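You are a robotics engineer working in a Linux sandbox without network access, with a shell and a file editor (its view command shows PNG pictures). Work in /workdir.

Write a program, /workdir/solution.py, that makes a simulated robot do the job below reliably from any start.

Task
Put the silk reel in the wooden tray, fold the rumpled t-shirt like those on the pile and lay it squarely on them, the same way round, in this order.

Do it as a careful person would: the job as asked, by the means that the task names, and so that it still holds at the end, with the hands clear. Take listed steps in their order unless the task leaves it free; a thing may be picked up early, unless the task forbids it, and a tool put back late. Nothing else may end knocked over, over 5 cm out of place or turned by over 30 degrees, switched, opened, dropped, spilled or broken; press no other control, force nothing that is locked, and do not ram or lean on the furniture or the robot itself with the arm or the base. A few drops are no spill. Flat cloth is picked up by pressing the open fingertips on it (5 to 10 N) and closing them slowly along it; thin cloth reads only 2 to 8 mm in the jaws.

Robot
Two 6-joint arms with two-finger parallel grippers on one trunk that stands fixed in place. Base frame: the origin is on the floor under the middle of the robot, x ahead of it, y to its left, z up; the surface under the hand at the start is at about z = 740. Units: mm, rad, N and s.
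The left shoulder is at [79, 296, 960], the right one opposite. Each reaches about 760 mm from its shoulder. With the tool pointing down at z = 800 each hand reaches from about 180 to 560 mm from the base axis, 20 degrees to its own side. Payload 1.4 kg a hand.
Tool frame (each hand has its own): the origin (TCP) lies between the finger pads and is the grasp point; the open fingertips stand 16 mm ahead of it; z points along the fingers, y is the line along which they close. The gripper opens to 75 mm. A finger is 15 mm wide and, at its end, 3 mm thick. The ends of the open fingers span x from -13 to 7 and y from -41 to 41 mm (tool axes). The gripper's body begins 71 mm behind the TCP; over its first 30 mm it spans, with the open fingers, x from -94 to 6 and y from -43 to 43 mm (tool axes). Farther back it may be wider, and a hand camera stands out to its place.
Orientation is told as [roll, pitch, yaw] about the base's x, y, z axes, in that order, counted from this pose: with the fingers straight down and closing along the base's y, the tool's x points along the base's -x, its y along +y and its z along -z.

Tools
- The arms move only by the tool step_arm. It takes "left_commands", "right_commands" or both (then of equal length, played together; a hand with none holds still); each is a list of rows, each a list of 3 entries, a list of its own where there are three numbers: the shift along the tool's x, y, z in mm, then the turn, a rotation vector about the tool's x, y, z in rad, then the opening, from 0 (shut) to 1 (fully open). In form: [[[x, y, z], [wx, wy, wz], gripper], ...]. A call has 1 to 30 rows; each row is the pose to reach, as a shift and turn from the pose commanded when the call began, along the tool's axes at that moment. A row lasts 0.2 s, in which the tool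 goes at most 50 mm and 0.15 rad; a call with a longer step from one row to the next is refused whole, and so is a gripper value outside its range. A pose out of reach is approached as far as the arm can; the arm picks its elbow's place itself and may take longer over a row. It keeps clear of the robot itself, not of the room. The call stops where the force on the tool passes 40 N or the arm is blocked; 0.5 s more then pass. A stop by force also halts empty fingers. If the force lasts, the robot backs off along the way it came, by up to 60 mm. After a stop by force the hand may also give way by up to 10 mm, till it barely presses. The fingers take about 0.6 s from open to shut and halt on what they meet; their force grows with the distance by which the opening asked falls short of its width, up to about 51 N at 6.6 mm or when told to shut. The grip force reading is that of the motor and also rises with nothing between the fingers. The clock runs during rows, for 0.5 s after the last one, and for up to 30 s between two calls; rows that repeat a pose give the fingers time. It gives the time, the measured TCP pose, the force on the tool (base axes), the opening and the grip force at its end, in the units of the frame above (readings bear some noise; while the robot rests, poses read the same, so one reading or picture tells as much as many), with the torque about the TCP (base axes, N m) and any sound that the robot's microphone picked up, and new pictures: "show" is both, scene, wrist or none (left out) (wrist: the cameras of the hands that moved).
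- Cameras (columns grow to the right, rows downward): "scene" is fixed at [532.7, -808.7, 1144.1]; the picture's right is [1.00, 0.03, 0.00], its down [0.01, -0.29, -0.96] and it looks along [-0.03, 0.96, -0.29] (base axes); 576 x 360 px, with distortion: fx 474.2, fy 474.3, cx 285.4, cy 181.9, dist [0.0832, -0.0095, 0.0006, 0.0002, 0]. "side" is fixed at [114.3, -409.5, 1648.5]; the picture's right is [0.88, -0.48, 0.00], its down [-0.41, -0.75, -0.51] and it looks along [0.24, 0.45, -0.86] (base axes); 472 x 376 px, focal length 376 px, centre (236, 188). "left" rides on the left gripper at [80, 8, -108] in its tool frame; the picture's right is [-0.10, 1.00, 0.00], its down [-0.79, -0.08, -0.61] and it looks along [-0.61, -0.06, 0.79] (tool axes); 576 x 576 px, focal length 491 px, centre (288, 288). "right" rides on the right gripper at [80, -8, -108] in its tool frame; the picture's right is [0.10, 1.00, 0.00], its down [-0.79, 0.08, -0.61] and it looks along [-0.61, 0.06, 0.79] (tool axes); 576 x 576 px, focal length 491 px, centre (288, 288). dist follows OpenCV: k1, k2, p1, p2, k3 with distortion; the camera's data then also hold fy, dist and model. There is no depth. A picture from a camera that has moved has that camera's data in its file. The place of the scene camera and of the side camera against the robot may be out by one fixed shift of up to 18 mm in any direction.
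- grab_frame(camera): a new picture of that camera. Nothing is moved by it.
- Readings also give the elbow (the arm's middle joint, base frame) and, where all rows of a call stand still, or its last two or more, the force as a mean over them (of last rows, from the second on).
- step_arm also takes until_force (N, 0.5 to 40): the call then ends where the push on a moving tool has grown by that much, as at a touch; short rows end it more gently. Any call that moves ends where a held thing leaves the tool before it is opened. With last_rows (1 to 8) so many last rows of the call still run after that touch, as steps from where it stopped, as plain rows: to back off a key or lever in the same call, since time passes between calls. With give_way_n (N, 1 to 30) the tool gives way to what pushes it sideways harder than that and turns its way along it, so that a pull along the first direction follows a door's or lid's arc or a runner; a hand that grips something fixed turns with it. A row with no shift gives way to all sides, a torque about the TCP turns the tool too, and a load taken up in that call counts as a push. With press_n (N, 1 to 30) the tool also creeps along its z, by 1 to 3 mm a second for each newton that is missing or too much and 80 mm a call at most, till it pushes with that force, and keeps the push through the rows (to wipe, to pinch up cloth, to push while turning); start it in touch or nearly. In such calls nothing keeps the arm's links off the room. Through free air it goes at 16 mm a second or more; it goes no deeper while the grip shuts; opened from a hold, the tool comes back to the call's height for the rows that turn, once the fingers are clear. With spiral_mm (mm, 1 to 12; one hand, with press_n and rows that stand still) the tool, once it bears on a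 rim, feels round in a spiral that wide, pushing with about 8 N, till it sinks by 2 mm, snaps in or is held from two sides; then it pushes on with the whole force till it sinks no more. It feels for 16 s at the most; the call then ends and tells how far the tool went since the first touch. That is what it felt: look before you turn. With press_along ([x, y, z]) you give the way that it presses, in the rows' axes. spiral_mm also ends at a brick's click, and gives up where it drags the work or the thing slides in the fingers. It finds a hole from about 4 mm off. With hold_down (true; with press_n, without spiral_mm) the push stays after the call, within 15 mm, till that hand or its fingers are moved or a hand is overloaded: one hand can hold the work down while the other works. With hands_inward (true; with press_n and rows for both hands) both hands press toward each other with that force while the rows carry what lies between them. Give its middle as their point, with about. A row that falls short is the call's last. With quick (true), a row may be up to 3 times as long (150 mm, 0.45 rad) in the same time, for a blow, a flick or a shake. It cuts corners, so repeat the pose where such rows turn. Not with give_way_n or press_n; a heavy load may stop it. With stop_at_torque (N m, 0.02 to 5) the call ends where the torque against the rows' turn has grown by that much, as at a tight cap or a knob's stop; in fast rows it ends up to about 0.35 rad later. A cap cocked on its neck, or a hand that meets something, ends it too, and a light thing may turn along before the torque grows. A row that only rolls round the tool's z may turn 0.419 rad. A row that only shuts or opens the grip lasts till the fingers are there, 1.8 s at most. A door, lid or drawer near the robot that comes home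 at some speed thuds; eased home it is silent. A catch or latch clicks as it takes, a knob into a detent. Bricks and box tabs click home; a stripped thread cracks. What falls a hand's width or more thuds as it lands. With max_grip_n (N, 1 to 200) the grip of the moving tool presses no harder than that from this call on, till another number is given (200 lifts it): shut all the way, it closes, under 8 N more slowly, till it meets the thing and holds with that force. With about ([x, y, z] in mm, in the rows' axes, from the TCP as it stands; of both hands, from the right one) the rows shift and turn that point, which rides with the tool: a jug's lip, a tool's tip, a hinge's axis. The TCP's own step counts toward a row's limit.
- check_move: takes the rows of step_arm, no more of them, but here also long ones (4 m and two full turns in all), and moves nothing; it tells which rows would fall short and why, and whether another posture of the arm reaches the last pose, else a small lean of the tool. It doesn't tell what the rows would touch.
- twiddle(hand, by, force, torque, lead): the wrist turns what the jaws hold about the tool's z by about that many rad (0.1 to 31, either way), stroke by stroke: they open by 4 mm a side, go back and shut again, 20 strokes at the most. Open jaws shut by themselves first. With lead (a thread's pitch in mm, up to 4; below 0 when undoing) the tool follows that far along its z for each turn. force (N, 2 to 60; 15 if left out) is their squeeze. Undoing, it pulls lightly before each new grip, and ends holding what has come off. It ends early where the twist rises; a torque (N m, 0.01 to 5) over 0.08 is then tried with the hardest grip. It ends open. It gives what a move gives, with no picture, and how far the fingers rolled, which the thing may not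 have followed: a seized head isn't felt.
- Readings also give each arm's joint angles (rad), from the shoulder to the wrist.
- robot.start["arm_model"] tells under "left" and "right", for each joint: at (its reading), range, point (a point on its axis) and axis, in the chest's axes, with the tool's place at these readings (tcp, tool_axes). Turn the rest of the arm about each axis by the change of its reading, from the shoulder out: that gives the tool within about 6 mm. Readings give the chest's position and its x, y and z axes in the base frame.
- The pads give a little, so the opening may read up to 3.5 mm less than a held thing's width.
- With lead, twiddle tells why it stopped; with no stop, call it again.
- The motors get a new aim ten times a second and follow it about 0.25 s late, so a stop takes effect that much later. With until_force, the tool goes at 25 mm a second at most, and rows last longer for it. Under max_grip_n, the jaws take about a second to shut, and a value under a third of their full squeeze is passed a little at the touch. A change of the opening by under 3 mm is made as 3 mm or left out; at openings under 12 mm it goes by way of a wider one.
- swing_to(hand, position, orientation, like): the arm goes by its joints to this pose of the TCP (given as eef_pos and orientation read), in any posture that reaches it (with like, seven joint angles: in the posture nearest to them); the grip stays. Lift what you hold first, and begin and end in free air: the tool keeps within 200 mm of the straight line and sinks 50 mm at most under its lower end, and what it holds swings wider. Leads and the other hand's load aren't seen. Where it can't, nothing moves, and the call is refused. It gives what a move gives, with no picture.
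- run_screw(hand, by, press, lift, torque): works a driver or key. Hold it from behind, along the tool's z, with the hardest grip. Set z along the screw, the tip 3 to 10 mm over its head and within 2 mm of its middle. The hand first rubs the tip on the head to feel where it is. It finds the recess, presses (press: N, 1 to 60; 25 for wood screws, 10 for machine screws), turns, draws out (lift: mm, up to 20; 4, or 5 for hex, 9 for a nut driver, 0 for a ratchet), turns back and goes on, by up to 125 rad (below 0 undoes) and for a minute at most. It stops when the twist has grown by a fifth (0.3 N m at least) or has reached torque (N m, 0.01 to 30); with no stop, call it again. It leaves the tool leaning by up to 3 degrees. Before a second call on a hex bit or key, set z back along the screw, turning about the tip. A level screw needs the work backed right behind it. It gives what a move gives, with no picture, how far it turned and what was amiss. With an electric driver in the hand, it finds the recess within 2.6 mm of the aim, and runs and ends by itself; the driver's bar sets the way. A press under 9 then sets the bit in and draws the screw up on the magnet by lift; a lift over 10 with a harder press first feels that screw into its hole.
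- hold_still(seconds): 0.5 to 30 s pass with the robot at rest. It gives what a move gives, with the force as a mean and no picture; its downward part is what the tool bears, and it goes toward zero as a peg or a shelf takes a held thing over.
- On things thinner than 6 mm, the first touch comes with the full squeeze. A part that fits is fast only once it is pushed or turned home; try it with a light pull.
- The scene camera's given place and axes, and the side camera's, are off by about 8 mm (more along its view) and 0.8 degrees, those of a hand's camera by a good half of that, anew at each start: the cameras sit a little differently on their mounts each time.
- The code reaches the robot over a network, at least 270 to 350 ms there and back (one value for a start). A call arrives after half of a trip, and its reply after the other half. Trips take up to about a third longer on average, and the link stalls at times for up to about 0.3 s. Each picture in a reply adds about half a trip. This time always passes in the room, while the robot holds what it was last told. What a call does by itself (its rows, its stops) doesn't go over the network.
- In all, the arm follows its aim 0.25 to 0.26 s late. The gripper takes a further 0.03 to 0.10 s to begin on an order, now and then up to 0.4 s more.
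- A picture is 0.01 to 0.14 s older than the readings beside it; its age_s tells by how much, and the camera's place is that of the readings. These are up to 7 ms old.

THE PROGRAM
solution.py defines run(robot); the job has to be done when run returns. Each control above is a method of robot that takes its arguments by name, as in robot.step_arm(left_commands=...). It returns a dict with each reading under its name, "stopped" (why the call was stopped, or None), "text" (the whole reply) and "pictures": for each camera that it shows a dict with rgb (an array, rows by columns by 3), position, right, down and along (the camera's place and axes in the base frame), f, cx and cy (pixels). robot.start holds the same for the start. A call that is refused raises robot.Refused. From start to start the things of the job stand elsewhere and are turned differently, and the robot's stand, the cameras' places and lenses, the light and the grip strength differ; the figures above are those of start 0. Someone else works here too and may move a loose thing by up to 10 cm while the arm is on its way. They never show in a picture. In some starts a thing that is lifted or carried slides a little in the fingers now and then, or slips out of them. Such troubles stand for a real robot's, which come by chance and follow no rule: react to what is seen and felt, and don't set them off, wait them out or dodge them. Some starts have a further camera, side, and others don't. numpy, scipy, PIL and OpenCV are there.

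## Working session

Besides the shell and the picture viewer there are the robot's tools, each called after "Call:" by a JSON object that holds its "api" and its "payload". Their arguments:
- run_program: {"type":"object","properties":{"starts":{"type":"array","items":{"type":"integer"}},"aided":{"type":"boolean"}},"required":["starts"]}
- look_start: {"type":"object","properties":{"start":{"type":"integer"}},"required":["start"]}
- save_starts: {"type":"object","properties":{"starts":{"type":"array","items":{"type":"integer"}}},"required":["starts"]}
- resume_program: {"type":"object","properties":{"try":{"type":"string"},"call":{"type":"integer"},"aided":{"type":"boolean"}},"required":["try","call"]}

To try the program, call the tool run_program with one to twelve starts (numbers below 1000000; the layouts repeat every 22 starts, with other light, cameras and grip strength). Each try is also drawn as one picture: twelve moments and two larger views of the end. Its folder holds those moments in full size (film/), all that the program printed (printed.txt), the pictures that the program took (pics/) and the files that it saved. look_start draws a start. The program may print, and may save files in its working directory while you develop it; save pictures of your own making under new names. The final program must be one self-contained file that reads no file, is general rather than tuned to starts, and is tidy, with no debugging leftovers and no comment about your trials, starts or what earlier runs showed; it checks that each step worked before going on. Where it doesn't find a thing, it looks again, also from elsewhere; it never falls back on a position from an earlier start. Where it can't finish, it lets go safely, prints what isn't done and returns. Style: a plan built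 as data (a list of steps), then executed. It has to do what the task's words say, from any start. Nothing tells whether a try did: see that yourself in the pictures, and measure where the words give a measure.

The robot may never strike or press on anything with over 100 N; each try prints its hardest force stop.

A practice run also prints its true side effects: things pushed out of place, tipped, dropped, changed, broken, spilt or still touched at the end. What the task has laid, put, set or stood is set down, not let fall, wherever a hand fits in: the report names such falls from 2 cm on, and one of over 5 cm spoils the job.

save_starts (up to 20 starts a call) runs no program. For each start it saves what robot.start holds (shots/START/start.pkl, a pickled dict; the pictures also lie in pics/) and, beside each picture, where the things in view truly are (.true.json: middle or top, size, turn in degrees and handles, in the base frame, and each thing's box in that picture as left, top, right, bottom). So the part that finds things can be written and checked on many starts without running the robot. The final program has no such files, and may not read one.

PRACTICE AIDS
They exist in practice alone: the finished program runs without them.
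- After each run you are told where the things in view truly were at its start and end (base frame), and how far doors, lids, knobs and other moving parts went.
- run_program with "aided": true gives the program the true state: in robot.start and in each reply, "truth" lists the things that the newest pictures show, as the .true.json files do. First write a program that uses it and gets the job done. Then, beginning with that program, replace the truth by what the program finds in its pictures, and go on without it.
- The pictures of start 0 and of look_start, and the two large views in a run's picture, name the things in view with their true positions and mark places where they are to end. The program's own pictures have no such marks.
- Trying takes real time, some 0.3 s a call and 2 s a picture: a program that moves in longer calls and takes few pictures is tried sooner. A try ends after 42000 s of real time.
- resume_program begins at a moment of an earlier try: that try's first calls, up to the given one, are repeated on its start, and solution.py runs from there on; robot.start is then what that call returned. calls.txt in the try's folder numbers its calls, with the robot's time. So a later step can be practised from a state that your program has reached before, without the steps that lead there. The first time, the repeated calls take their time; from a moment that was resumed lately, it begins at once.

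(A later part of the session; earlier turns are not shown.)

View /workdir/dev/t.png

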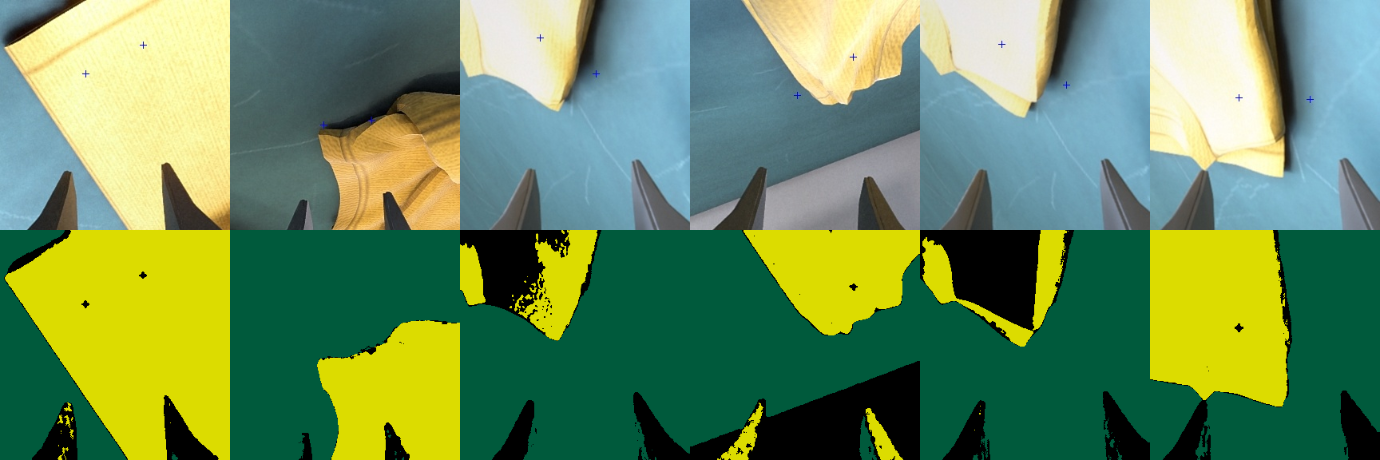

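```bash
cd /workdir/dev && cat src/20_views.py src/30_calib.py src/40_rig.py
```

```text
# ---------------------------------------------------------------- pictures

CLEAR_OF_GRIPPER = [(0, 0), (575, 0), (575, 290), (450, 165), (385, 165), (385, 380),
                    (205, 380), (205, 165), (130, 165), (0, 300)]
Colours = namedtuple("Colours", "table cloth wood red")


def classify(rgb):
    """Sorts the pixels by colour into green table, yellow cloth, brown wood and dark red thread."""
    r, g, b = cv2.split(cv2.GaussianBlur(rgb, (0, 0), 1.0).astype(np.float32) + 4)
    redness, yellowness = np.log(r / g), np.log(g / b)
    table = (redness < -0.07) & (yellowness < 0.2)
    cloth = (redness > -0.1) & (yellowness > np.maximum(0.18, 0.1 + 1.25 * redness))
    glare = (g > 240) & (r > 240) & ~cloth
    patches = cv2.connectedComponents(cv2.dilate(np.uint8(glare), np.ones((7, 7))))[1]
    amid_cloth = np.bincount(patches.ravel(), (np.float32(cloth) - table).ravel()) > 0
    return Colours(table=table, cloth=cloth | glare & (amid_cloth[patches] | (yellowness > 0.04)),
                   wood=(redness > 0.16) & (redness < 0.7) & (yellowness > 0.03) & (yellowness < 1.15 * redness),
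                   red=(redness > 0.42) & (yellowness < 0.6 * redness) & (r < 0.66 * cv2.dilate(r, np.ones((101, 101)))))


class View:
    """A picture from a hand's camera, with the arm's readings at that moment."""

    def __init__(self, arm, picture, reading):
        self.arm, self.rgb, self.colours = arm, picture["rgb"], classify(picture["rgb"])
        self.K = np.array([[picture["f"], 0, picture["cx"] - 0.5], [0, picture["f"], picture["cy"] - 0.5], [0, 0, 1]])
        self.q = inverse(arm.hand, reading)
        self.torques = weight_torques(arm.hand, self.q)
        axes = np.column_stack([picture["right"], picture["down"], picture["along"]])
        self.mount = Pose(reading.R.T @ (picture["position"] - reading.p), reading.R.T @ axes)
        self.camera = self.camera_with(arm.errors)
        self.jaws_open = arm.opening == OPEN

    def clear(self):
        """The part of the picture that neither the fingers nor what they hold can hide."""
        mask = self.arm.clear.copy()
        mask[[0, -1]] = mask[:, [0, -1]] = 0
        if not self.jaws_open:
            mask[190:, 170:406] = 0
        return mask

    def camera_with(self, errors):
        tool = forward(self.arm.hand, bent(self.q, self.torques, errors))[0]
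        mount = remounted(self.mount, errors)
        return Pose(tool.p + tool.R @ mount.p, tool.R @ mount.R)

    def rays(self, pixels):
        pixels = np.asarray(pixels, float).reshape(-1, 2)
        return np.column_stack([pixels, np.ones(len(pixels))]) @ np.linalg.inv(self.K).T

    def to_plane(self, pixels, h=0.0):
        """Where the pixels lie if they show something h mm over the table."""
        d = self.rays(pixels) @ self.camera.R.T
        return self.camera.p[:2] + d[:, :2] * ((TABLE_Z + h - self.camera.p[2]) / np.minimum(d[:, 2:], -1e-3))

    def project(self, points):
        u = (points - self.camera.p) @ self.camera.R @ self.K.T
        return u[..., :2] / np.maximum(u[..., 2:], 1e-3)

    def read(self, layer, points):
        """The values of a layer of the picture at points of the room; zero outside the picture."""
        return map_coordinates(np.float32(layer), np.moveaxis(self.project(points)[..., ::-1], -1, 0), order=1)

    def homography(self, origin, step, h=0.0):
        """From a grid over the table (columns along x, rows along y) to the picture."""
        c = self.camera.p
        return self.K @ self.camera.R.T @ np.array([[step, 0, origin[0] - c[0]], [0, step, origin[1] - c[1]],
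                                                    [0, 0, TABLE_Z + h - c[2]]])

    def warp(self, image, origin, size, step, h=0.0):
        return cv2.warpPerspective(image, self.homography(origin, step, h), size,
                                   flags=cv2.WARP_INVERSE_MAP | cv2.INTER_LINEAR)

    def depths(self, h=0.0):
        """For each pixel, how far ahead of the camera the level h mm over the table lies."""
        a = self.camera.R[2] @ np.linalg.inv(self.K)
        rows, columns = np.ogrid[:self.rgb.shape[0], :self.rgb.shape[1]]
        slope = np.minimum(a[0] * columns + a[1] * rows + a[2], -1e-3)
        return ((TABLE_Z + h - self.camera.p[2]) / slope).astype(np.float32)


# ---------------------------------------------------------------- self-calibration
# An arm's errors: six joint offsets, the give of three joints under the arm's weight,
# and the shift and turn of the camera on its mount.

ERROR_SPREAD = np.array([.008, .008, .008, .04, .04, .04, .001, .001, .003, 4, 4, 6, .005, .005, .005])
USUAL_ERRORS = np.array([0, 0, 0, 0, 0, 0, .0005, .0005, .008, 0, 0, 0, 0, 0, 0])
FINGER_POINTS = np.array([[4.2, -39.4, 16.0], [4.2, 39.4, 16.0]]) - TIP


def remounted(mount, errors):
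    return Pose(mount.p + errors[9:12], Rotation.from_rotvec(errors[12:15]).as_matrix() @ mount.R)


def find_fingers(views):
    """The open fingers are the colourless part of all pictures: their points, and the mask beside them."""
    colour = np.mean([np.ptp(cv2.GaussianBlur(v.rgb, (0, 0), 0.8), axis=2) for v in views], axis=0)
    expected = (FINGER_POINTS - views[0].mount.p) @ views[0].mount.R @ views[0].K.T
    clear = np.zeros(colour.shape, np.uint8)
    cv2.fillPoly(clear, [np.array(CLEAR_OF_GRIPPER)], 1)
    found = []
    for (u, v), outward in zip((expected[:, :2] / expected[:, 2:]).astype(int), (-1, 1)):
        window = colour[v - 50:v + 70, u - 75:u + 75]
        level = 0.6 * np.percentile(window[80:], 8) + 0.4 * np.percentile(window[:20], 30)
        dark = cv2.morphologyEx((window < level).astype(np.uint8), cv2.MORPH_OPEN, np.ones((3, 3)))
        labels = cv2.connectedComponents(dark)[1]
        rows, columns = np.nonzero(labels == np.bincount(labels[-1], dark[-1], 1).argmax())
        if not 5 < rows.min() < 95:
            return None, clear
        found.append((u - 75 + columns[rows <= rows.min() + 2].mean(), v - 50.5 + rows.min()))
    if abs(found[1][0] - found[0][0] - 265) > 45:
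        return None, clear
    clear[:400] = 1
    for (u, v), outward in zip(found, (-1, 1)):
        outline = [(-10, -8), (8, -8), (55, 52), (260, 250), (-30, 250), (-30, 130), (-22, 30)]
        cv2.fillPoly(clear, [np.array([(u + outward * a, v + b) for a, b in outline], np.int32)], 0)
    return np.array(found), clear


def table_texture(view):
    """The fine grain of the bare table, seen from above at 1 mm a pixel: (grain, mask, origin)."""
    usable = view.colours.table & (view.arm.clear > 0) & (view.depths() < 560)
    usable = cv2.erode(usable.astype(np.uint8), np.ones((9, 9)))
    if usable.sum() < 3000:
        return None
    places = view.to_plane(np.argwhere(usable)[::50, ::-1])
    origin = np.floor(places.min(axis=0)) - 30
    size = tuple(int(s) for s in places.max(axis=0) + 30 - origin)
    mask = (view.warp(usable.astype(np.float32), origin, size, 1.0) > 0.99).astype(np.float32)
    shade = view.warp(np.log(view.rgb.mean(axis=2, dtype=np.float32) + 8), origin, size, 1.0) * mask
    fine, coarse = (cv2.GaussianBlur(shade, (0, 0), s) / (cv2.GaussianBlur(mask, (0, 0), s) + 1e-6) for s in (1.2, 4))
    return np.clip(fine - coarse, -0.04, 0.04) * mask, mask.astype(np.uint8), origin


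def find_patch(patch, texture, place, radius):
    """Where a patch lies in a table texture, within the radius of a place, or None."""
    grain, mask, origin = texture
    half = patch.shape[0] // 2
    x, y = (place - origin).astype(int)
    if not (0 <= x < mask.shape[1] and 0 <= y < mask.shape[0] and mask[y, x]):
        return None
    x0, y0 = max(x - half - radius, 0), max(y - half - radius, 0)
    score = cv2.matchTemplate(grain[y0:y + half + radius + 1, x0:x + half + radius + 1], patch, cv2.TM_CCORR_NORMED)
    _, best, _, (u, v) = cv2.minMaxLoc(score)
    if best < 0.55 or u in (0, score.shape[1] - 1) or v in (0, score.shape[0] - 1):
        return None
    fine = [0.5 * (a - c) / min(a - 2 * b + c, -1e-6) for a, b, c in (score[v, u - 1:u + 2], score[v - 1:v + 2, u])]
    score[max(v - 5, 0):v + 6, max(u - 5, 0):u + 6] = 0
    return origin + [x0 + half + u, y0 + half + v] + fine if score.max() < 0.85 * best else None


def match_table(views, radius, half=24):
    """Pairs of rays from two views that meet on one mark of the table: rows of (view, ray, view, ray)."""
    textures = [(i, t) for i, t in enumerate(map(table_texture, views)) if t is not None]
    pairs = []
    for i, (grain, mask, origin) in textures:
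        inside = cv2.erode(mask, np.ones((2 * half - 7, 2 * half - 7)))
        marks = cv2.goodFeaturesToTrack(grain, 30, 0.05, 25, mask=inside, blockSize=25)
        for x, y in [] if marks is None else marks[:, 0].astype(int):
            patch, place = grain[y - half:y + half + 1, x - half:x + half + 1], origin + [x, y]
            for j, texture in textures:
                again = find_patch(patch, texture, place, radius) if j != i else None
                if again is not None:
                    pairs.append([i, *views[i].rays(views[i].project(at_height(place, 0)))[0],
                                  j, *views[j].rays(views[j].project(at_height(again, 0)))[0]])
    return np.array(pairs).reshape(-1, 8)


def calibrate(arms, views):
    """Fits both arms' errors so that all views agree about the table. Returns how many matches agree."""
    own = {hand: [v for v in views if v.arm is arms[hand]] for hand in HANDS}
    fingers = {}
    for hand in HANDS:
        fingers[hand], arms[hand].clear = find_fingers(own[hand])

    def errors_of(x):
        return dict(zip(HANDS, USUAL_ERRORS + x.reshape(2, -1) * ERROR_SPREAD))

    def gaps(x, pairs):
        errors = errors_of(x)
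        cameras = [v.camera_with(errors[v.arm.hand]) for v in views]
        p, R = np.array([c.p for c in cameras]), np.array([c.R for c in cameras])
        hits = []
        for half in (pairs[:, :4], pairs[:, 4:]):
            index = half[:, 0].astype(int)
            d = np.einsum("nij,nj->ni", R[index], half[:, 1:])
            hits.append(p[index, :2] + d[:, :2] * (TABLE_Z - p[index, 2:]) / d[:, 2:])
        return hits[0] - hits[1]

    def priors(x):
        terms = [x]
        for hand, errors in errors_of(x).items():
            for view in own[hand][:2]:
                true_tip = forward(hand, bent(view.q, view.torques, errors))[0].p
                terms.append((true_tip - forward(hand, view.q)[0].p) / 6)
            if fingers[hand] is not None:
                mount = remounted(own[hand][0].mount, errors)
                seen = (FINGER_POINTS - mount.p) @ mount.R @ own[hand][0].K.T
                terms.append((seen[:, :2] / seen[:, 2:] - fingers[hand]).ravel() / 1.5)
        return np.concatenate(terms)

    x = ((np.array([arms[hand].errors for hand in HANDS]) - USUAL_ERRORS) / ERROR_SPREAD).ravel()
    for radius, scales in ((60, (30, 10, 5, 3)), (20, (3, 3))):
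        pairs = match_table(views, radius)
        for scale in scales:
            weights = 1 / np.hypot(1, np.linalg.norm(gaps(x, pairs), axis=1, keepdims=True) / scale)
            weights /= 2 * np.sqrt(1 + len(pairs) / 80)
            x = least_squares(lambda y: np.r_[(gaps(y, pairs) * weights).ravel(), priors(y)], x, max_nfev=3).x
        for hand, errors in errors_of(x).items():
            arms[hand].errors = errors
        for view in views:
            view.camera = view.camera_with(view.arm.errors)
    return int(np.sum(np.linalg.norm(gaps(x, pairs), axis=1) < 4))


# ---------------------------------------------------------------- moving the arms

ROW_TIME, ROW_SHIFT, ROW_TURN = 0.2, 46.0, 0.135
JOINT_STIFFNESS = np.array([80.0, 80.0, 80.0, 10.0, 10.0, 10.0])        # N m per rad
JOINT_FRICTION = np.array([0.004, 0.013, 0.008, 0.007, 0.006, 0.006])   # by which a joint trails its command, in rad


class Arm:
    """What is known of one arm: its errors, the angles q that it should read, and those that it was told."""

    def __init__(self, hand, q, opening):
        self.hand, self.opening = hand, opening
        self.errors, self.clear = USUAL_ERRORS.copy(), None
        self.rest_at(q)

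    def rest_at(self, q):
        self.q = self.told = q
        tip = self.true_pose(q)
        yaw, tilt = angles_of(tip.R)
        self.goal = Goal(tip.p, q[0] + wrap(yaw - q[0]), tilt, LOOK)

    def true_pose(self, q):
        return forward(self.hand, bent(q, weight_torques(self.hand, q), self.errors))[0]

    def leading(self, path):
        """The commands for a path: they run ahead of it by as much as friction holds the joints back."""
        lead, commands = np.clip(self.told - self.q, -JOINT_FRICTION, JOINT_FRICTION), []
        for before, q in zip([self.q, *path], path):
            lead = np.clip(lead + 1.5 * (q - before), -JOINT_FRICTION, JOINT_FRICTION)
            commands.append(q + lead)
        return commands

    def pressing(self, force):
        """The command that presses the fingertips straight down where they are."""
        tip, origins, frames = forward(self.hand, self.q)
        torques = load_torques(origins, frames, tip.p, force)
        return self.q + torques / JOINT_STIFFNESS + JOINT_FRICTION * np.tanh(torques / 0.1)

    def rows(self, commands, openings):
        start, poses = forward(self.hand, self.told)[0], forward(self.hand, np.array(commands))[0]
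        shifts = (poses.p - poses.R @ TIP - start.p + start.R @ TIP) @ start.R
        return [[shift.tolist(), turn.tolist(), float(opening / OPEN)]
                for shift, turn, opening in zip(shifts, rotvec(start.R.T @ poses.R), openings)]


class Rig:
    """Both arms, moved together along planned paths."""

    def __init__(self, robot):
        self.robot, self.reply = robot, robot.start
        self.arms = {hand: Arm(hand, inverse(hand, self.reading(hand)), OPEN if self.width(hand) > 40 else 0.0)
                     for hand in HANDS}

    def reading(self, hand):
        R = Rotation.from_euler("xyz", self.reply[hand + "_orientation"]).as_matrix() @ DOWN
        return Pose(np.array(self.reply[hand + "_eef_pos"]) + R @ TIP, R)

    def pose(self, hand):
        """Where the fingertips truly are."""
        return self.arms[hand].true_pose(inverse(hand, self.reading(hand)))

    def width(self, hand):
        return self.reply[hand + "_gripper_width"]

    def views(self):
        pictures = self.reply.get("pictures") or {}
        return [View(self.arms[hand], pictures[hand], self.reading(hand)) for hand in HANDS if hand in pictures]

    def restart(self, hands=HANDS):
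        """Sets the commands to where the hands are, so that shifts count from a known pose."""
        for hand in hands:
            pose = self.reading(hand)
            self.arms[hand].rest_at(inverse(hand, pose))
            try:
                self.reply = self.robot.swing_to(hand=hand, position=(pose.p - pose.R @ TIP).tolist(),
                                                 orientation=Rotation.from_matrix(pose.R @ DOWN).as_euler("xyz").tolist())
            except self.robot.Refused:
                continue

    def play(self, commands, openings=None, **options):
        """Runs one call, with a row for each command. Raises Stopped if it is cut short."""
        for hand, track in commands.items():
            arm = self.arms[hand]
            widths = (openings or {}).get(hand, [arm.opening] * len(track))
            options[hand + "_commands"] = arm.rows(track, widths)
            arm.told, arm.opening = track[-1], widths[-1]
        self.reply = self.robot.step_arm(**options)
        stopped = self.reply["stopped"] or next((key for key in self.reply if "out of reach" in key), None)
        if stopped:
            self.restart(commands)
            raise Stopped(stopped)

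    def in_rows(self, path, speed):
        """The commands of both arms for a path, at steps that fit into a row."""
        knots, needs = {}, []
        for index, (hand, arm) in enumerate(self.arms.items()):
            coarse = [arm.told, *arm.leading(path[:, index])]
            knots[hand] = resampled(coarse, np.arange(len(coarse)), np.linspace(0, len(path), 8 * len(path) + 1))
            tips = forward(hand, knots[hand])[0]
            needs += [np.linalg.norm(np.diff(tips.p - tips.R @ TIP, axis=0), axis=1) / min(speed * ROW_TIME, ROW_SHIFT),
                      np.linalg.norm(rotvec(tips.R[:-1].swapaxes(1, 2) @ tips.R[1:]), axis=1) / ROW_TURN]
        times = np.r_[0, np.cumsum(np.max(needs, axis=0) + 1e-4)]
        rows = np.linspace(0, times[-1], int(times[-1]) + 2)[1:]
        return {hand: resampled(knots[hand], times, rows) for hand in HANDS}

    def in_reach(self, commands):
        count = len(commands["left"])
        picked = np.unique(np.linspace(0, count - 1, min(count, 30)).round().astype(int))
        rows = {hand + "_commands": arm.rows(commands[hand][picked], [arm.opening] * 30) for hand, arm in self.arms.items()}
        return "fall short" not in self.robot.check_move(**rows)["text"]

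    def move(self, *stations, speed=200, way=None, rest=0, show="none", **options):
        """Takes the hands through the stations, each a goal for one hand or both."""
        knots = knots_through(self.arms, stations, way)
        for margin in (0, 12, 28):
            path = smooth_path(self.arms, knots, margin)
            commands = self.in_rows(path, speed)
            if self.in_reach(commands):
                break
        else:
            raise Trouble("the arms find no way")
        count = len(commands["left"])
        rows = np.minimum(np.arange(count + rest), count - 1)
        parts = np.array_split(rows, -(-len(rows) // 30))
        for part in parts:
            self.play({hand: commands[hand][part] for hand in HANDS}, show=show if part is parts[-1] else "none", **options)
        for index, (hand, arm) in enumerate(self.arms.items()):
            arm.q, arm.goal = path[-1, index], knots[hand][-1]

    def set_jaws(self, hands, openings, **options):
        """Steps the jaws through the openings while the hands stand still."""
        self.play({hand: [self.arms[hand].told] * len(openings) for hand in hands},
                  {hand: openings for hand in hands}, **options)

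    def look(self, station):
        """Takes the hands to the station, through free air, and returns what their cameras show."""
        self.move(station, speed=230, way=ROAM, rest=1, show="wrist")
        return {view.arm.hand: view for view in self.views()}

    def backed_off(self, station, distance):
        """The station with each hand drawn back along its fingers."""
        whole = {hand: station.get(hand, arm.goal) for hand, arm in self.arms.items()}
        axes = {hand: self.arms[hand].true_pose(q).R[:, 2] for hand, q in zip(HANDS, postures(self.arms, [whole])[0][0])}
        return {hand: goal._replace(p=goal.p - distance * axes[hand], slack=(*goal.slack[:3], 0.1, goal.slack[4]),
                                    tilt=np.arctan2(axes[hand][:2] @ direction(goal.yaw), -axes[hand][2]))
                for hand, goal in station.items()}

    def goals(self, hands=HANDS):
        return {hand: self.arms[hand].goal for hand in hands}

    def open_with_next_move(self, hands=HANDS, opening=OPEN):
        for hand in hands:
            self.arms[hand].opening = opening
```

```bash
cd /workdir/dev && cat src/50_map.py src/60_find.py src/70_reel.py src/80_cloth.py
```

```text
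# ---------------------------------------------------------------- maps of the table

MAP_ORIGIN, MAP_SIZE, MAP_STEP = np.array([100.0, -760.0]), (400, 760), 2.0


def to_cells(xy):
    return (np.asarray(xy, float)[..., :2] - MAP_ORIGIN) / MAP_STEP


def to_places(cells):
    return np.asarray(cells, float) * MAP_STEP + MAP_ORIGIN


def solid(mask, radius):
    """The mask without its parts that are too thin to hold a disc."""
    size = 2 * int(round(radius / MAP_STEP)) + 1
    return cv2.morphologyEx(np.uint8(mask), cv2.MORPH_OPEN, cv2.getStructuringElement(cv2.MORPH_ELLIPSE, (size, size))) > 0


def painted(outline):
    mask = np.zeros(MAP_SIZE[::-1], np.uint8)
    cv2.fillPoly(mask, [np.round(to_cells(outline)).astype(np.int32)], 1)
    return mask


def outlines(mask, least=0.0):
    """The outer outlines of a mask's patches from the least area on, the largest first."""
    found = [to_places(c[:, 0]) for c in cv2.findContours(np.uint8(mask), cv2.RETR_EXTERNAL, cv2.CHAIN_APPROX_NONE)[0]]
    return sorted((outline for outline in found if area(outline) >= least), key=area, reverse=True)


def area(outline):
    return cv2.contourArea(np.asarray(outline, np.float32))


def clearance(mask):
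    """For each cell, how far it lies outside the mask; inside it is negative."""
    inside, outside = (cv2.distanceTransform(np.uint8(m), cv2.DIST_L2, cv2.DIST_MASK_PRECISE) for m in (mask > 0, mask == 0))
    return (outside - inside + np.where(mask > 0, 0.5, -0.5)) * MAP_STEP


def read_map(layer, places):
    return map_coordinates(layer, np.moveaxis(to_cells(places)[..., ::-1], -1, 0), order=1, mode="nearest")


class TableMap:
    """Several views merged as seen from above, at the level h mm over the table.

    A thing that stands up hides the table behind it from some views, so a sight of bare table counts most."""

    def __init__(self, views, h=2.0):
        votes = np.zeros(MAP_SIZE[::-1] + (5,), np.float32)
        for view in views:
            depths = view.depths(h)
            weight = view.clear() * (depths < 900) * (300 / depths) ** 3
            layers = np.dstack([*view.colours, np.ones_like(weight)]) * weight[..., None]
            votes += view.warp(layers.astype(np.float32), MAP_ORIGIN, MAP_SIZE, MAP_STEP, h)
        self.seen = votes[..., 4] > 0
        winner = (votes * [3, 1, 1, 1, 0.01]).argmax(axis=2)
        self.table, self.cloth, self.wood, self.red = (self.seen & (winner == k) for k in range(4))

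    def taken(self):
        """Where something other than bare table was seen."""
        return solid(self.seen & ~self.table, 4)


class Frame:
    """Coordinates on the table: along a heading, and across it to the left."""

    def __init__(self, origin, angle):
        self.origin, self.angle = np.array(origin, float)[:2], angle
        self.along, self.across = self.axes = np.array([direction(angle), direction(angle + np.pi / 2)])

    def at(self, a, u):
        return self.origin + a * self.along + u * self.across

    def placed(self, points):
        return self.origin + np.asarray(points) @ self.axes

    def of(self, points):
        return (np.asarray(points)[..., :2] - self.origin) @ self.axes.T


def dotted(corners, spacing=8.0):
    """Points at even steps along a chain of corners."""
    lengths = np.r_[0, np.cumsum(np.linalg.norm(np.diff(corners, axis=0), axis=1))]
    return resampled(corners, lengths, np.linspace(0, lengths[-1], int(lengths[-1] / spacing) + 1))


def fit_edge(shape, outline, origins, angles):
    """The frame, near one of the origins and angles, that lays a shape on the outline; and the mean miss."""
    distance, points = clearance(painted(outline)), dotted(shape)
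    turns = np.array([points @ Frame((0, 0), angle).axes for angle in angles])
    misses = np.minimum(abs(read_map(distance, origins[:, None, None] + turns)), 20).mean(axis=2)
    i, j = np.unravel_index(misses.argmin(), misses.shape)
    fit = least_squares(lambda x: read_map(distance, Frame(x[:2], x[2]).placed(points)), [*origins[i], angles[j]],
                        loss="soft_l1", f_scale=2, x_scale=[1, 1, 0.01])
    return Frame(fit.x[:2], fit.x[2]), float(abs(fit.fun).mean())


def box(size):
    """Points round a rectangle about the origin."""
    return dotted(np.array([(1, 1), (-1, 1), (-1, -1), (1, -1), (1, 1)]) * size / 2)


# ---------------------------------------------------------------- looking for things

# Viewpoints for either hand: distance from the shoulder, inward swing, height, tilt and turn (mm and degrees).
SURVEY = [(230, -15, 195, -15, 0), (300, -12, 250, 0, 0), (400, 10, 150, 0, 40), (400, 10, 150, 0, -40),
          (480, 20, 180, 15, 0), (320, 33, 245, 0, 0), (230, 35, 195, -15, 0)]
OUTSKIRTS = [(260, -50, 230, -10, 0), (420, -35, 220, 5, 0), (500, -8, 220, 15, 0), (360, 20, 280, 15, 0)]
PARKING = (300, -25, 250, 0, 0)

REEL_RADIUS, REEL_LENGTH = 16.5, 42.0
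TRAY_SIZE, TRAY_HEIGHT, TRAY_FLOOR = np.array([130.0, 110.0]), 20.0, 4.0
PILE_HEIGHT = 42.0
FOLDED = np.array([(-114, 0), (-114, 92), (88, 92), (114, 57), (102, 35), (102, -35), (114, -57), (88, -92),
                   (-114, -92), (-114, 0)], float)       # outline of a folded shirt, the collar ahead

Sight = namedtuple("Sight", "frame sure lying", defaults=(False,))


def viewpoint(hand, radius, inward, height, tilt, turn):
    swing = -SIDE[hand] * np.radians(inward)
    place = shoulder(hand)[:2] + radius * direction(swing)
    return Goal(at_height(place, height), swing + SIDE[hand] * np.radians(turn), np.radians(tilt), LOOK)


def alone(hand, goal):
    """A station for one hand, with the other out of its way."""
    return {hand: goal, OTHER[hand]: viewpoint(OTHER[hand], *PARKING)}


def nearer_hand(place):
    return min(HANDS, key=lambda hand: reach(hand, place))


def watching(hand, place, level=0.0, turn=0.0, lean=0.0):
    """A goal from which the hand's camera has a place in the clear middle of its picture, as steeply as may be."""
    h, yaw = 210 + 0.6 * level, azimuth(hand, place) + turn
    tilt = np.radians(np.clip((reach(hand, place) - 520) / 8, -18, 12)) + lean
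    camera, ray = np.array([(82, 0, -124), (-0.468, 0, 0.899)]) @ attitude(yaw, tilt).T
    middle = camera - ray * (h - level + camera[2]) / ray[2]
    return Goal(at_height(place - middle[:2], h), yaw, tilt, LOOK)


def gaze(rig, viewpoints):
    return [view for v in viewpoints for view in rig.look({hand: viewpoint(hand, *v) for hand in HANDS}).values()]


def inspect(rig, hand, place, level=0.0, lean=0.0):
    """Two views of a place from different sides."""
    return [rig.look(alone(hand, watching(hand, place, level, turn, lean)))[hand] for turn in (-0.5, 0.5)]


def locate(rig, name, find, last, level=0.0, lean=0.0, hand=None):
    """Looks closely where a thing was last seen. Follows it if it has moved, and searches the table if it is gone."""
    searches = [SURVEY, OUTSKIRTS]
    for _ in range(6):
        if last:
            place = last.frame.origin
            last = find(inspect(rig, hand or nearer_hand(place), place, level, lean))
            if last and last.sure and norm(last.frame.origin - place) < 50:
                return last
        elif searches:
            last = find(gaze(rig, searches.pop(0)))
    raise Trouble(f"the {name} is not to be seen")


def find_tray(views):
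    """The frame of the tray, along its longer side."""
    for outline in outlines(solid(TableMap(views, TRAY_HEIGHT).wood, 5), 3000):
        middle, sides, degrees = cv2.minAreaRect(np.float32(outline))
        if min(sides) > 55 and max(sides) < 175 and middle[0] > TABLE_FRONT:
            frame = Frame(middle, np.radians(degrees + 90 * (sides[1] > sides[0])))
            return Sight(frame, np.all(abs(np.sort(sides)[::-1] - TRAY_SIZE) < 16))
    return None


def reel_surface():
    """Points on an upright reel about its middle, their normals, and which of them lie on the thread."""
    ring = np.array([[*direction(angle), 0] for angle in np.arange(16) * np.pi / 8])
    up = np.tile([0.0, 0.0, 1.0], (16, 1))
    bands = [(14.5 * ring + z * up, ring) for z in (-14, -5, 5, 13)]
    bands += [(radius * ring + end * REEL_LENGTH / 2 * up, end * up) for end in (-1, 1) for radius in (8, 14.5)]
    points, normals = map(np.vstack, zip(*bands))
    return points, normals, normals[:, 2] == 0


def reel_match(views, middles, axes):
    """For each of the middles, the share of the reel's visible surface that has the right colour in the views."""
    points, normals, thread = reel_surface()
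    points, right, total = middles[:, None] + points @ axes.T, 0.0, 1e-6
    for view in views:
        weight = np.maximum(normals @ axes.T @ unit(view.camera.p - middles.mean(axis=0)) - 0.25, 0)
        weight = weight * view.read(view.clear(), points)
        red, table = (view.read(layer, points) for layer in (view.colours.red, view.colours.table))
        right = right + np.sum(weight * np.where(thread, red, 1 - red - table), axis=1)
        total = total + weight.sum(axis=1)
    return right / (total + 1)


def find_reel(views):
    """The reel, standing or lying; a lying reel's frame runs along its axis."""
    best, sight = 0.55, None
    stances = [(False, 0.0)] + [(True, angle) for angle in np.arange(8) * np.pi / 8]
    patches = outlines(solid(TableMap(views, 12).red, 2), 80)
    for patch in [patch for patch in patches if area(patch) < 2500 and patch[:, 0].min() > TABLE_FRONT][:8]:
        for lying, angle in stances:
            axes, middle = turned(2, angle) @ turned(1, lying * np.pi / 2), patch.mean(axis=0)
            for step in (5.0, 1.0):
                places = middle + step * np.mgrid[-4:5, -4:5].reshape(2, -1).T
                match = reel_match(views, at_height(places, REEL_RADIUS if lying else REEL_LENGTH / 2), axes)
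                middle = places[match > match.max() - 0.015].mean(axis=0)
            if match.max() > best:
                best, sight = match.max(), Sight(Frame(middle, angle), match.max() > 0.75, lying)
    return sight


def find_pile(views):
    """The frame of the pile's top shirt, toward its collar."""
    for outline in outlines(solid(TableMap(views, PILE_HEIGHT - 8).cloth, 4), 15000):
        if area(outline) < 60000:
            middle, _, degrees = cv2.minAreaRect(np.float32(outline))
            frame, miss = fit_edge(FOLDED, outline, np.array([middle]), np.radians(degrees + np.arange(0, 360, 90)))
            return Sight(frame, miss < 6)
    return None


# ---------------------------------------------------------------- the reel

EASY_REACH, GRASP_HEIGHT, CARRY_HEIGHT = 650.0, 24.0, 100.0
FIRM = (0.5, 0.5, 0.1, 0.03, 0.02)


def see_reel(job):
    job.reel = locate(job.rig, "silk reel", find_reel, job.reel, REEL_LENGTH / 2, lean=0.35)


def reel_is_in_tray(job):
    see_reel(job)
    if norm(job.reel.frame.origin - job.tray.frame.origin) > 170:
        return False
    job.tray = locate(job.rig, "tray", find_tray, job.tray, TRAY_HEIGHT)
    return bool(np.all(abs(job.tray.frame.of(job.reel.frame.origin)) < TRAY_SIZE / 2 - 12))


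def halfway_place(job):
    """A bare place that both hands reach."""
    places = np.mgrid[280:721:10, -250:251:10].reshape(2, -1).T.astype(float)
    farthest = np.max([np.linalg.norm(places - shoulder(hand)[:2], axis=1) for hand in HANDS], axis=0)
    room = read_map(clearance(job.room.taken() | ~solid(job.room.seen, 10)), places)
    return places[np.argmin(crowding(room, 65, 10) + crowding(-farthest, -520, 70))]


def reel_hold(hand, place, floor, yaw, tilt):
    """The goal at which the pads lie beside a reel that rests at the place."""
    return Goal(at_height(place, floor + GRASP_HEIGHT) + TIP[2] * attitude(yaw, tilt)[:, 2], yaw, tilt, FIRM)


def best_hold(rig, hand, reel, target):
    """The yaws at the reel and at the target, and the one tilt for both, that suit the arm best."""
    start = reel.frame.origin
    yaw = facing(hand, start, reel.frame.angle + np.pi / 2) if reel.lying else azimuth(hand, start)
    choices = [(yaw, azimuth(hand, target) + turn, tilt) for turn in (0, -0.6, 0.6, -1.2, 1.2)
               for tilt in (0.15, 0.3, 0.45, 0.6, 0.75)]
    costs = [postures(rig.arms, [alone(hand, reel_hold(hand, place, 0, choice[end], choice[2])) for choice in choices])[1]
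             for end, place in enumerate((start, target))]
    return choices[np.argmin(sum(costs) + [abs(choice[1] - azimuth(hand, target)) for choice in choices])]


def carry_reel(job):
    """Takes the reel to the tray or, where no hand reaches both, to a place from which the other hand can."""
    rig, start, tray = job.rig, job.reel.frame.origin, job.tray.frame.origin
    hand = min(HANDS, key=lambda hand: max(reach(hand, start), reach(hand, tray)))
    direct = reach(hand, tray) < EASY_REACH and reach(hand, start) < EASY_REACH + 70
    direct = direct or nearer_hand(start) == nearer_hand(tray)
    hand, target = (hand, tray) if direct else (nearer_hand(start), halfway_place(job))
    yaw, end_yaw, tilt = best_hold(rig, hand, job.reel, target)
    lower = (REEL_LENGTH / 2 - REEL_RADIUS) * job.reel.lying

    above = rig.backed_off(alone(hand, reel_hold(hand, start, -lower, yaw, tilt)), 120)[hand]
    seen = find_reel([rig.look(alone(hand, above))[hand]])
    if not seen or norm(seen.frame.origin - start) > 15:
        raise Trouble("the reel is no longer where it was")
    hold = {hand: reel_hold(hand, (start + seen.frame.origin) / 2, -lower, yaw, tilt)}
    rig.move(rig.backed_off(hold, 60), hold, speed=100, rest=1)
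    rig.set_jaws([hand], [50.0, 42.0, 0.0])
    rig.move(lifted(hold, CARRY_HEIGHT), speed=120)
    if rig.width(hand) < REEL_RADIUS:
        raise Trouble("the hand missed the reel")

    if direct:
        job.tray = locate(rig, "tray", find_tray, job.tray, TRAY_HEIGHT, hand=hand)
        target = job.tray.frame.origin
    hold = {hand: reel_hold(hand, target, TRAY_FLOOR * direct - lower - 1, end_yaw, tilt)}
    view = rig.look(lifted(hold, CARRY_HEIGHT))[hand]
    if direct and np.mean(view.read(view.colours.table, at_height(job.tray.frame.placed(box(TRAY_SIZE - 25)), 10))) > 0.15:
        job.tray = locate(rig, "tray", find_tray, job.tray, TRAY_HEIGHT, hand=hand)
        hold = {hand: reel_hold(hand, job.tray.frame.origin, TRAY_FLOOR - lower - 1, end_yaw, tilt)}
        rig.move(lifted(hold, CARRY_HEIGHT), way=ROAM)
    job.reel = job.reel._replace(frame=Frame(hold[hand].p, end_yaw))
    rig.move(lifted(hold, 15), speed=120)
    rig.move(hold, speed=40, rest=1)
    rig.set_jaws([hand], [42.0, 50.0])
    rig.move(rig.backed_off(hold, 60), lifted(rig.backed_off(hold, 60), 50), speed=120)
    rig.open_with_next_move()


# ---------------------------------------------------------------- handling cloth
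# A spot is a goal for a pinch, measured from a place on the cloth's edge where "out" points away from the cloth.

Spot = namedtuple("Spot", "goal edge out opening")


def spot(hand, edge, out, inset, opening, closing=None):
    """A pinch inset from the edge, whose jaws close across the edge unless another heading is given."""
    place = edge - inset * out
    yaw = facing(hand, place, heading(out) if closing is None else closing)
    return Spot(Goal(at_height(place, 0), yaw, 0.1, LEVEL), edge, out, opening)


def edge_shift(view, spot, level):
    """How much farther out than expected the view shows the spot's edge."""
    steps = np.arange(-30, 31.0)
    band = Frame(spot.edge, heading(spot.out)).placed(np.stack(np.meshgrid(steps, np.arange(-4, 5.0)), axis=-1))
    cloth, table = (view.read(layer, at_height(band, level)).mean(axis=0) for layer in (view.colours.cloth, view.colours.table))
    agreement = np.cumsum(cloth - table)
    best = agreement.argmax()
    if agreement[best] < 4 or agreement[best] - agreement[-1] < 2:
        raise Trouble("the edge of the shirt is not where it was")
    return steps[best] + 0.5


def press_and_close(rig, station, force, level):
    rig.move(lifted(station, 2 * level + 6), speed=150)
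    rig.move(station, speed=100)
    arms = {hand: rig.arms[hand] for hand in station}
    rig.play({hand: [arm.told + share * (arm.pressing(force) - arm.told) for share in (0.2, 0.4, 0.6, 0.8, 1, 1)]
              for hand, arm in arms.items()})
    steps = int(max(arm.opening for arm in arms.values()) - 7) // 8
    rig.play({hand: [arm.told] * (steps + 1) for hand, arm in arms.items()},
             {hand: [*np.linspace(arm.opening, 14, steps + 1)[1:], 0.0] for hand, arm in arms.items()})


def pinch(rig, spots, force, level, least=1.5):
    """Pinches up cloth that lies about level mm high; a hand that misses tries again with a wider bite.

    Returns the spots as they were taken."""
    taken, waiting = {}, list(spots)
    for wider in (0, 6, 12):
        for hand in waiting:
            rig.open_with_next_move([hand], spots[hand].opening + wider)
        views = rig.look(rig.backed_off(lifted({hand: spots[hand].goal for hand in waiting}, level), 85))
        for hand in waiting:
            goal, _, out, opening = spots[hand]
            shift = (edge_shift(views[hand], spots[hand], level) - wider / 2) * out
            taken[hand] = spots[hand]._replace(goal=goal._replace(p=goal.p + [*shift, 0]), opening=opening + wider)
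        station = {hand: taken[hand].goal for hand in waiting}
        try:
            press_and_close(rig, station, force, level)
            rig.move(lifted(station, 10), speed=60)
        except Stopped:
            rig.move(lifted(station, 10), speed=60)
        waiting = [hand for hand in station if not least <= rig.width(hand) < 20]
        if not waiting:
            return taken
        rig.set_jaws(waiting, [24.0])
        rig.move(lifted(rig.goals(waiting), 30))
    raise Trouble("the fingers get no hold of the shirt")


def check_hold(rig):
    if min(map(rig.width, HANDS)) < 0.6:
        raise Trouble("the shirt slipped out of a hand")


def let_go(rig, opening, sweep=(0.0, 0.0)):
    """Opens both hands a little, strokes the pinched ridge flat along the sweep, and draws them up."""
    rig.set_jaws(HANDS, [opening])
    swept = shifted(rig.goals(), [*sweep, 2], CARRY)
    rig.move(swept, lifted(swept, 25), lifted(swept, 80), speed=120)
    rig.open_with_next_move()


def see_shirt(job, frame, targets, level):
    """Looks at pairs of places of a frame, then at whatever part of the shirt was not in view; notes its outline."""
    rig, views = job.rig, []
    for pair in targets:
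        views += rig.look({hand: watching(hand, frame.at(*place), level) for hand, place in zip(HANDS, pair)}).values()
    beside_pile = clearance(painted(job.pile.frame.placed(FOLDED))) > 22
    for _ in range(3):
        seen = TableMap(views, level)
        found = outlines(solid(seen.cloth & beside_pile, 4), 15000)
        if not found:
            views += gaze(rig, SURVEY)
            continue
        job.shirt = found[0]
        cut = job.shirt[read_map(clearance(solid(~seen.seen, 6)), job.shirt) < 5]
        if len(cut) < 12:
            return
        place = cut[len(cut) // 2]
        views.append(rig.look(alone(nearer_hand(place), watching(nearer_hand(place), place, level)))[nearer_hand(place)])
    if not found:
        raise Trouble("the shirt is not to be seen")


def span_at(points, a, axis=0):
    """The least and the greatest of the other coordinate where an outline crosses a line."""
    other = points[abs(points[:, axis] - a) < 6, 1 - axis]
    if not len(other):
        raise Trouble("the shirt has lost its shape")
    return other.min(), other.max()
```

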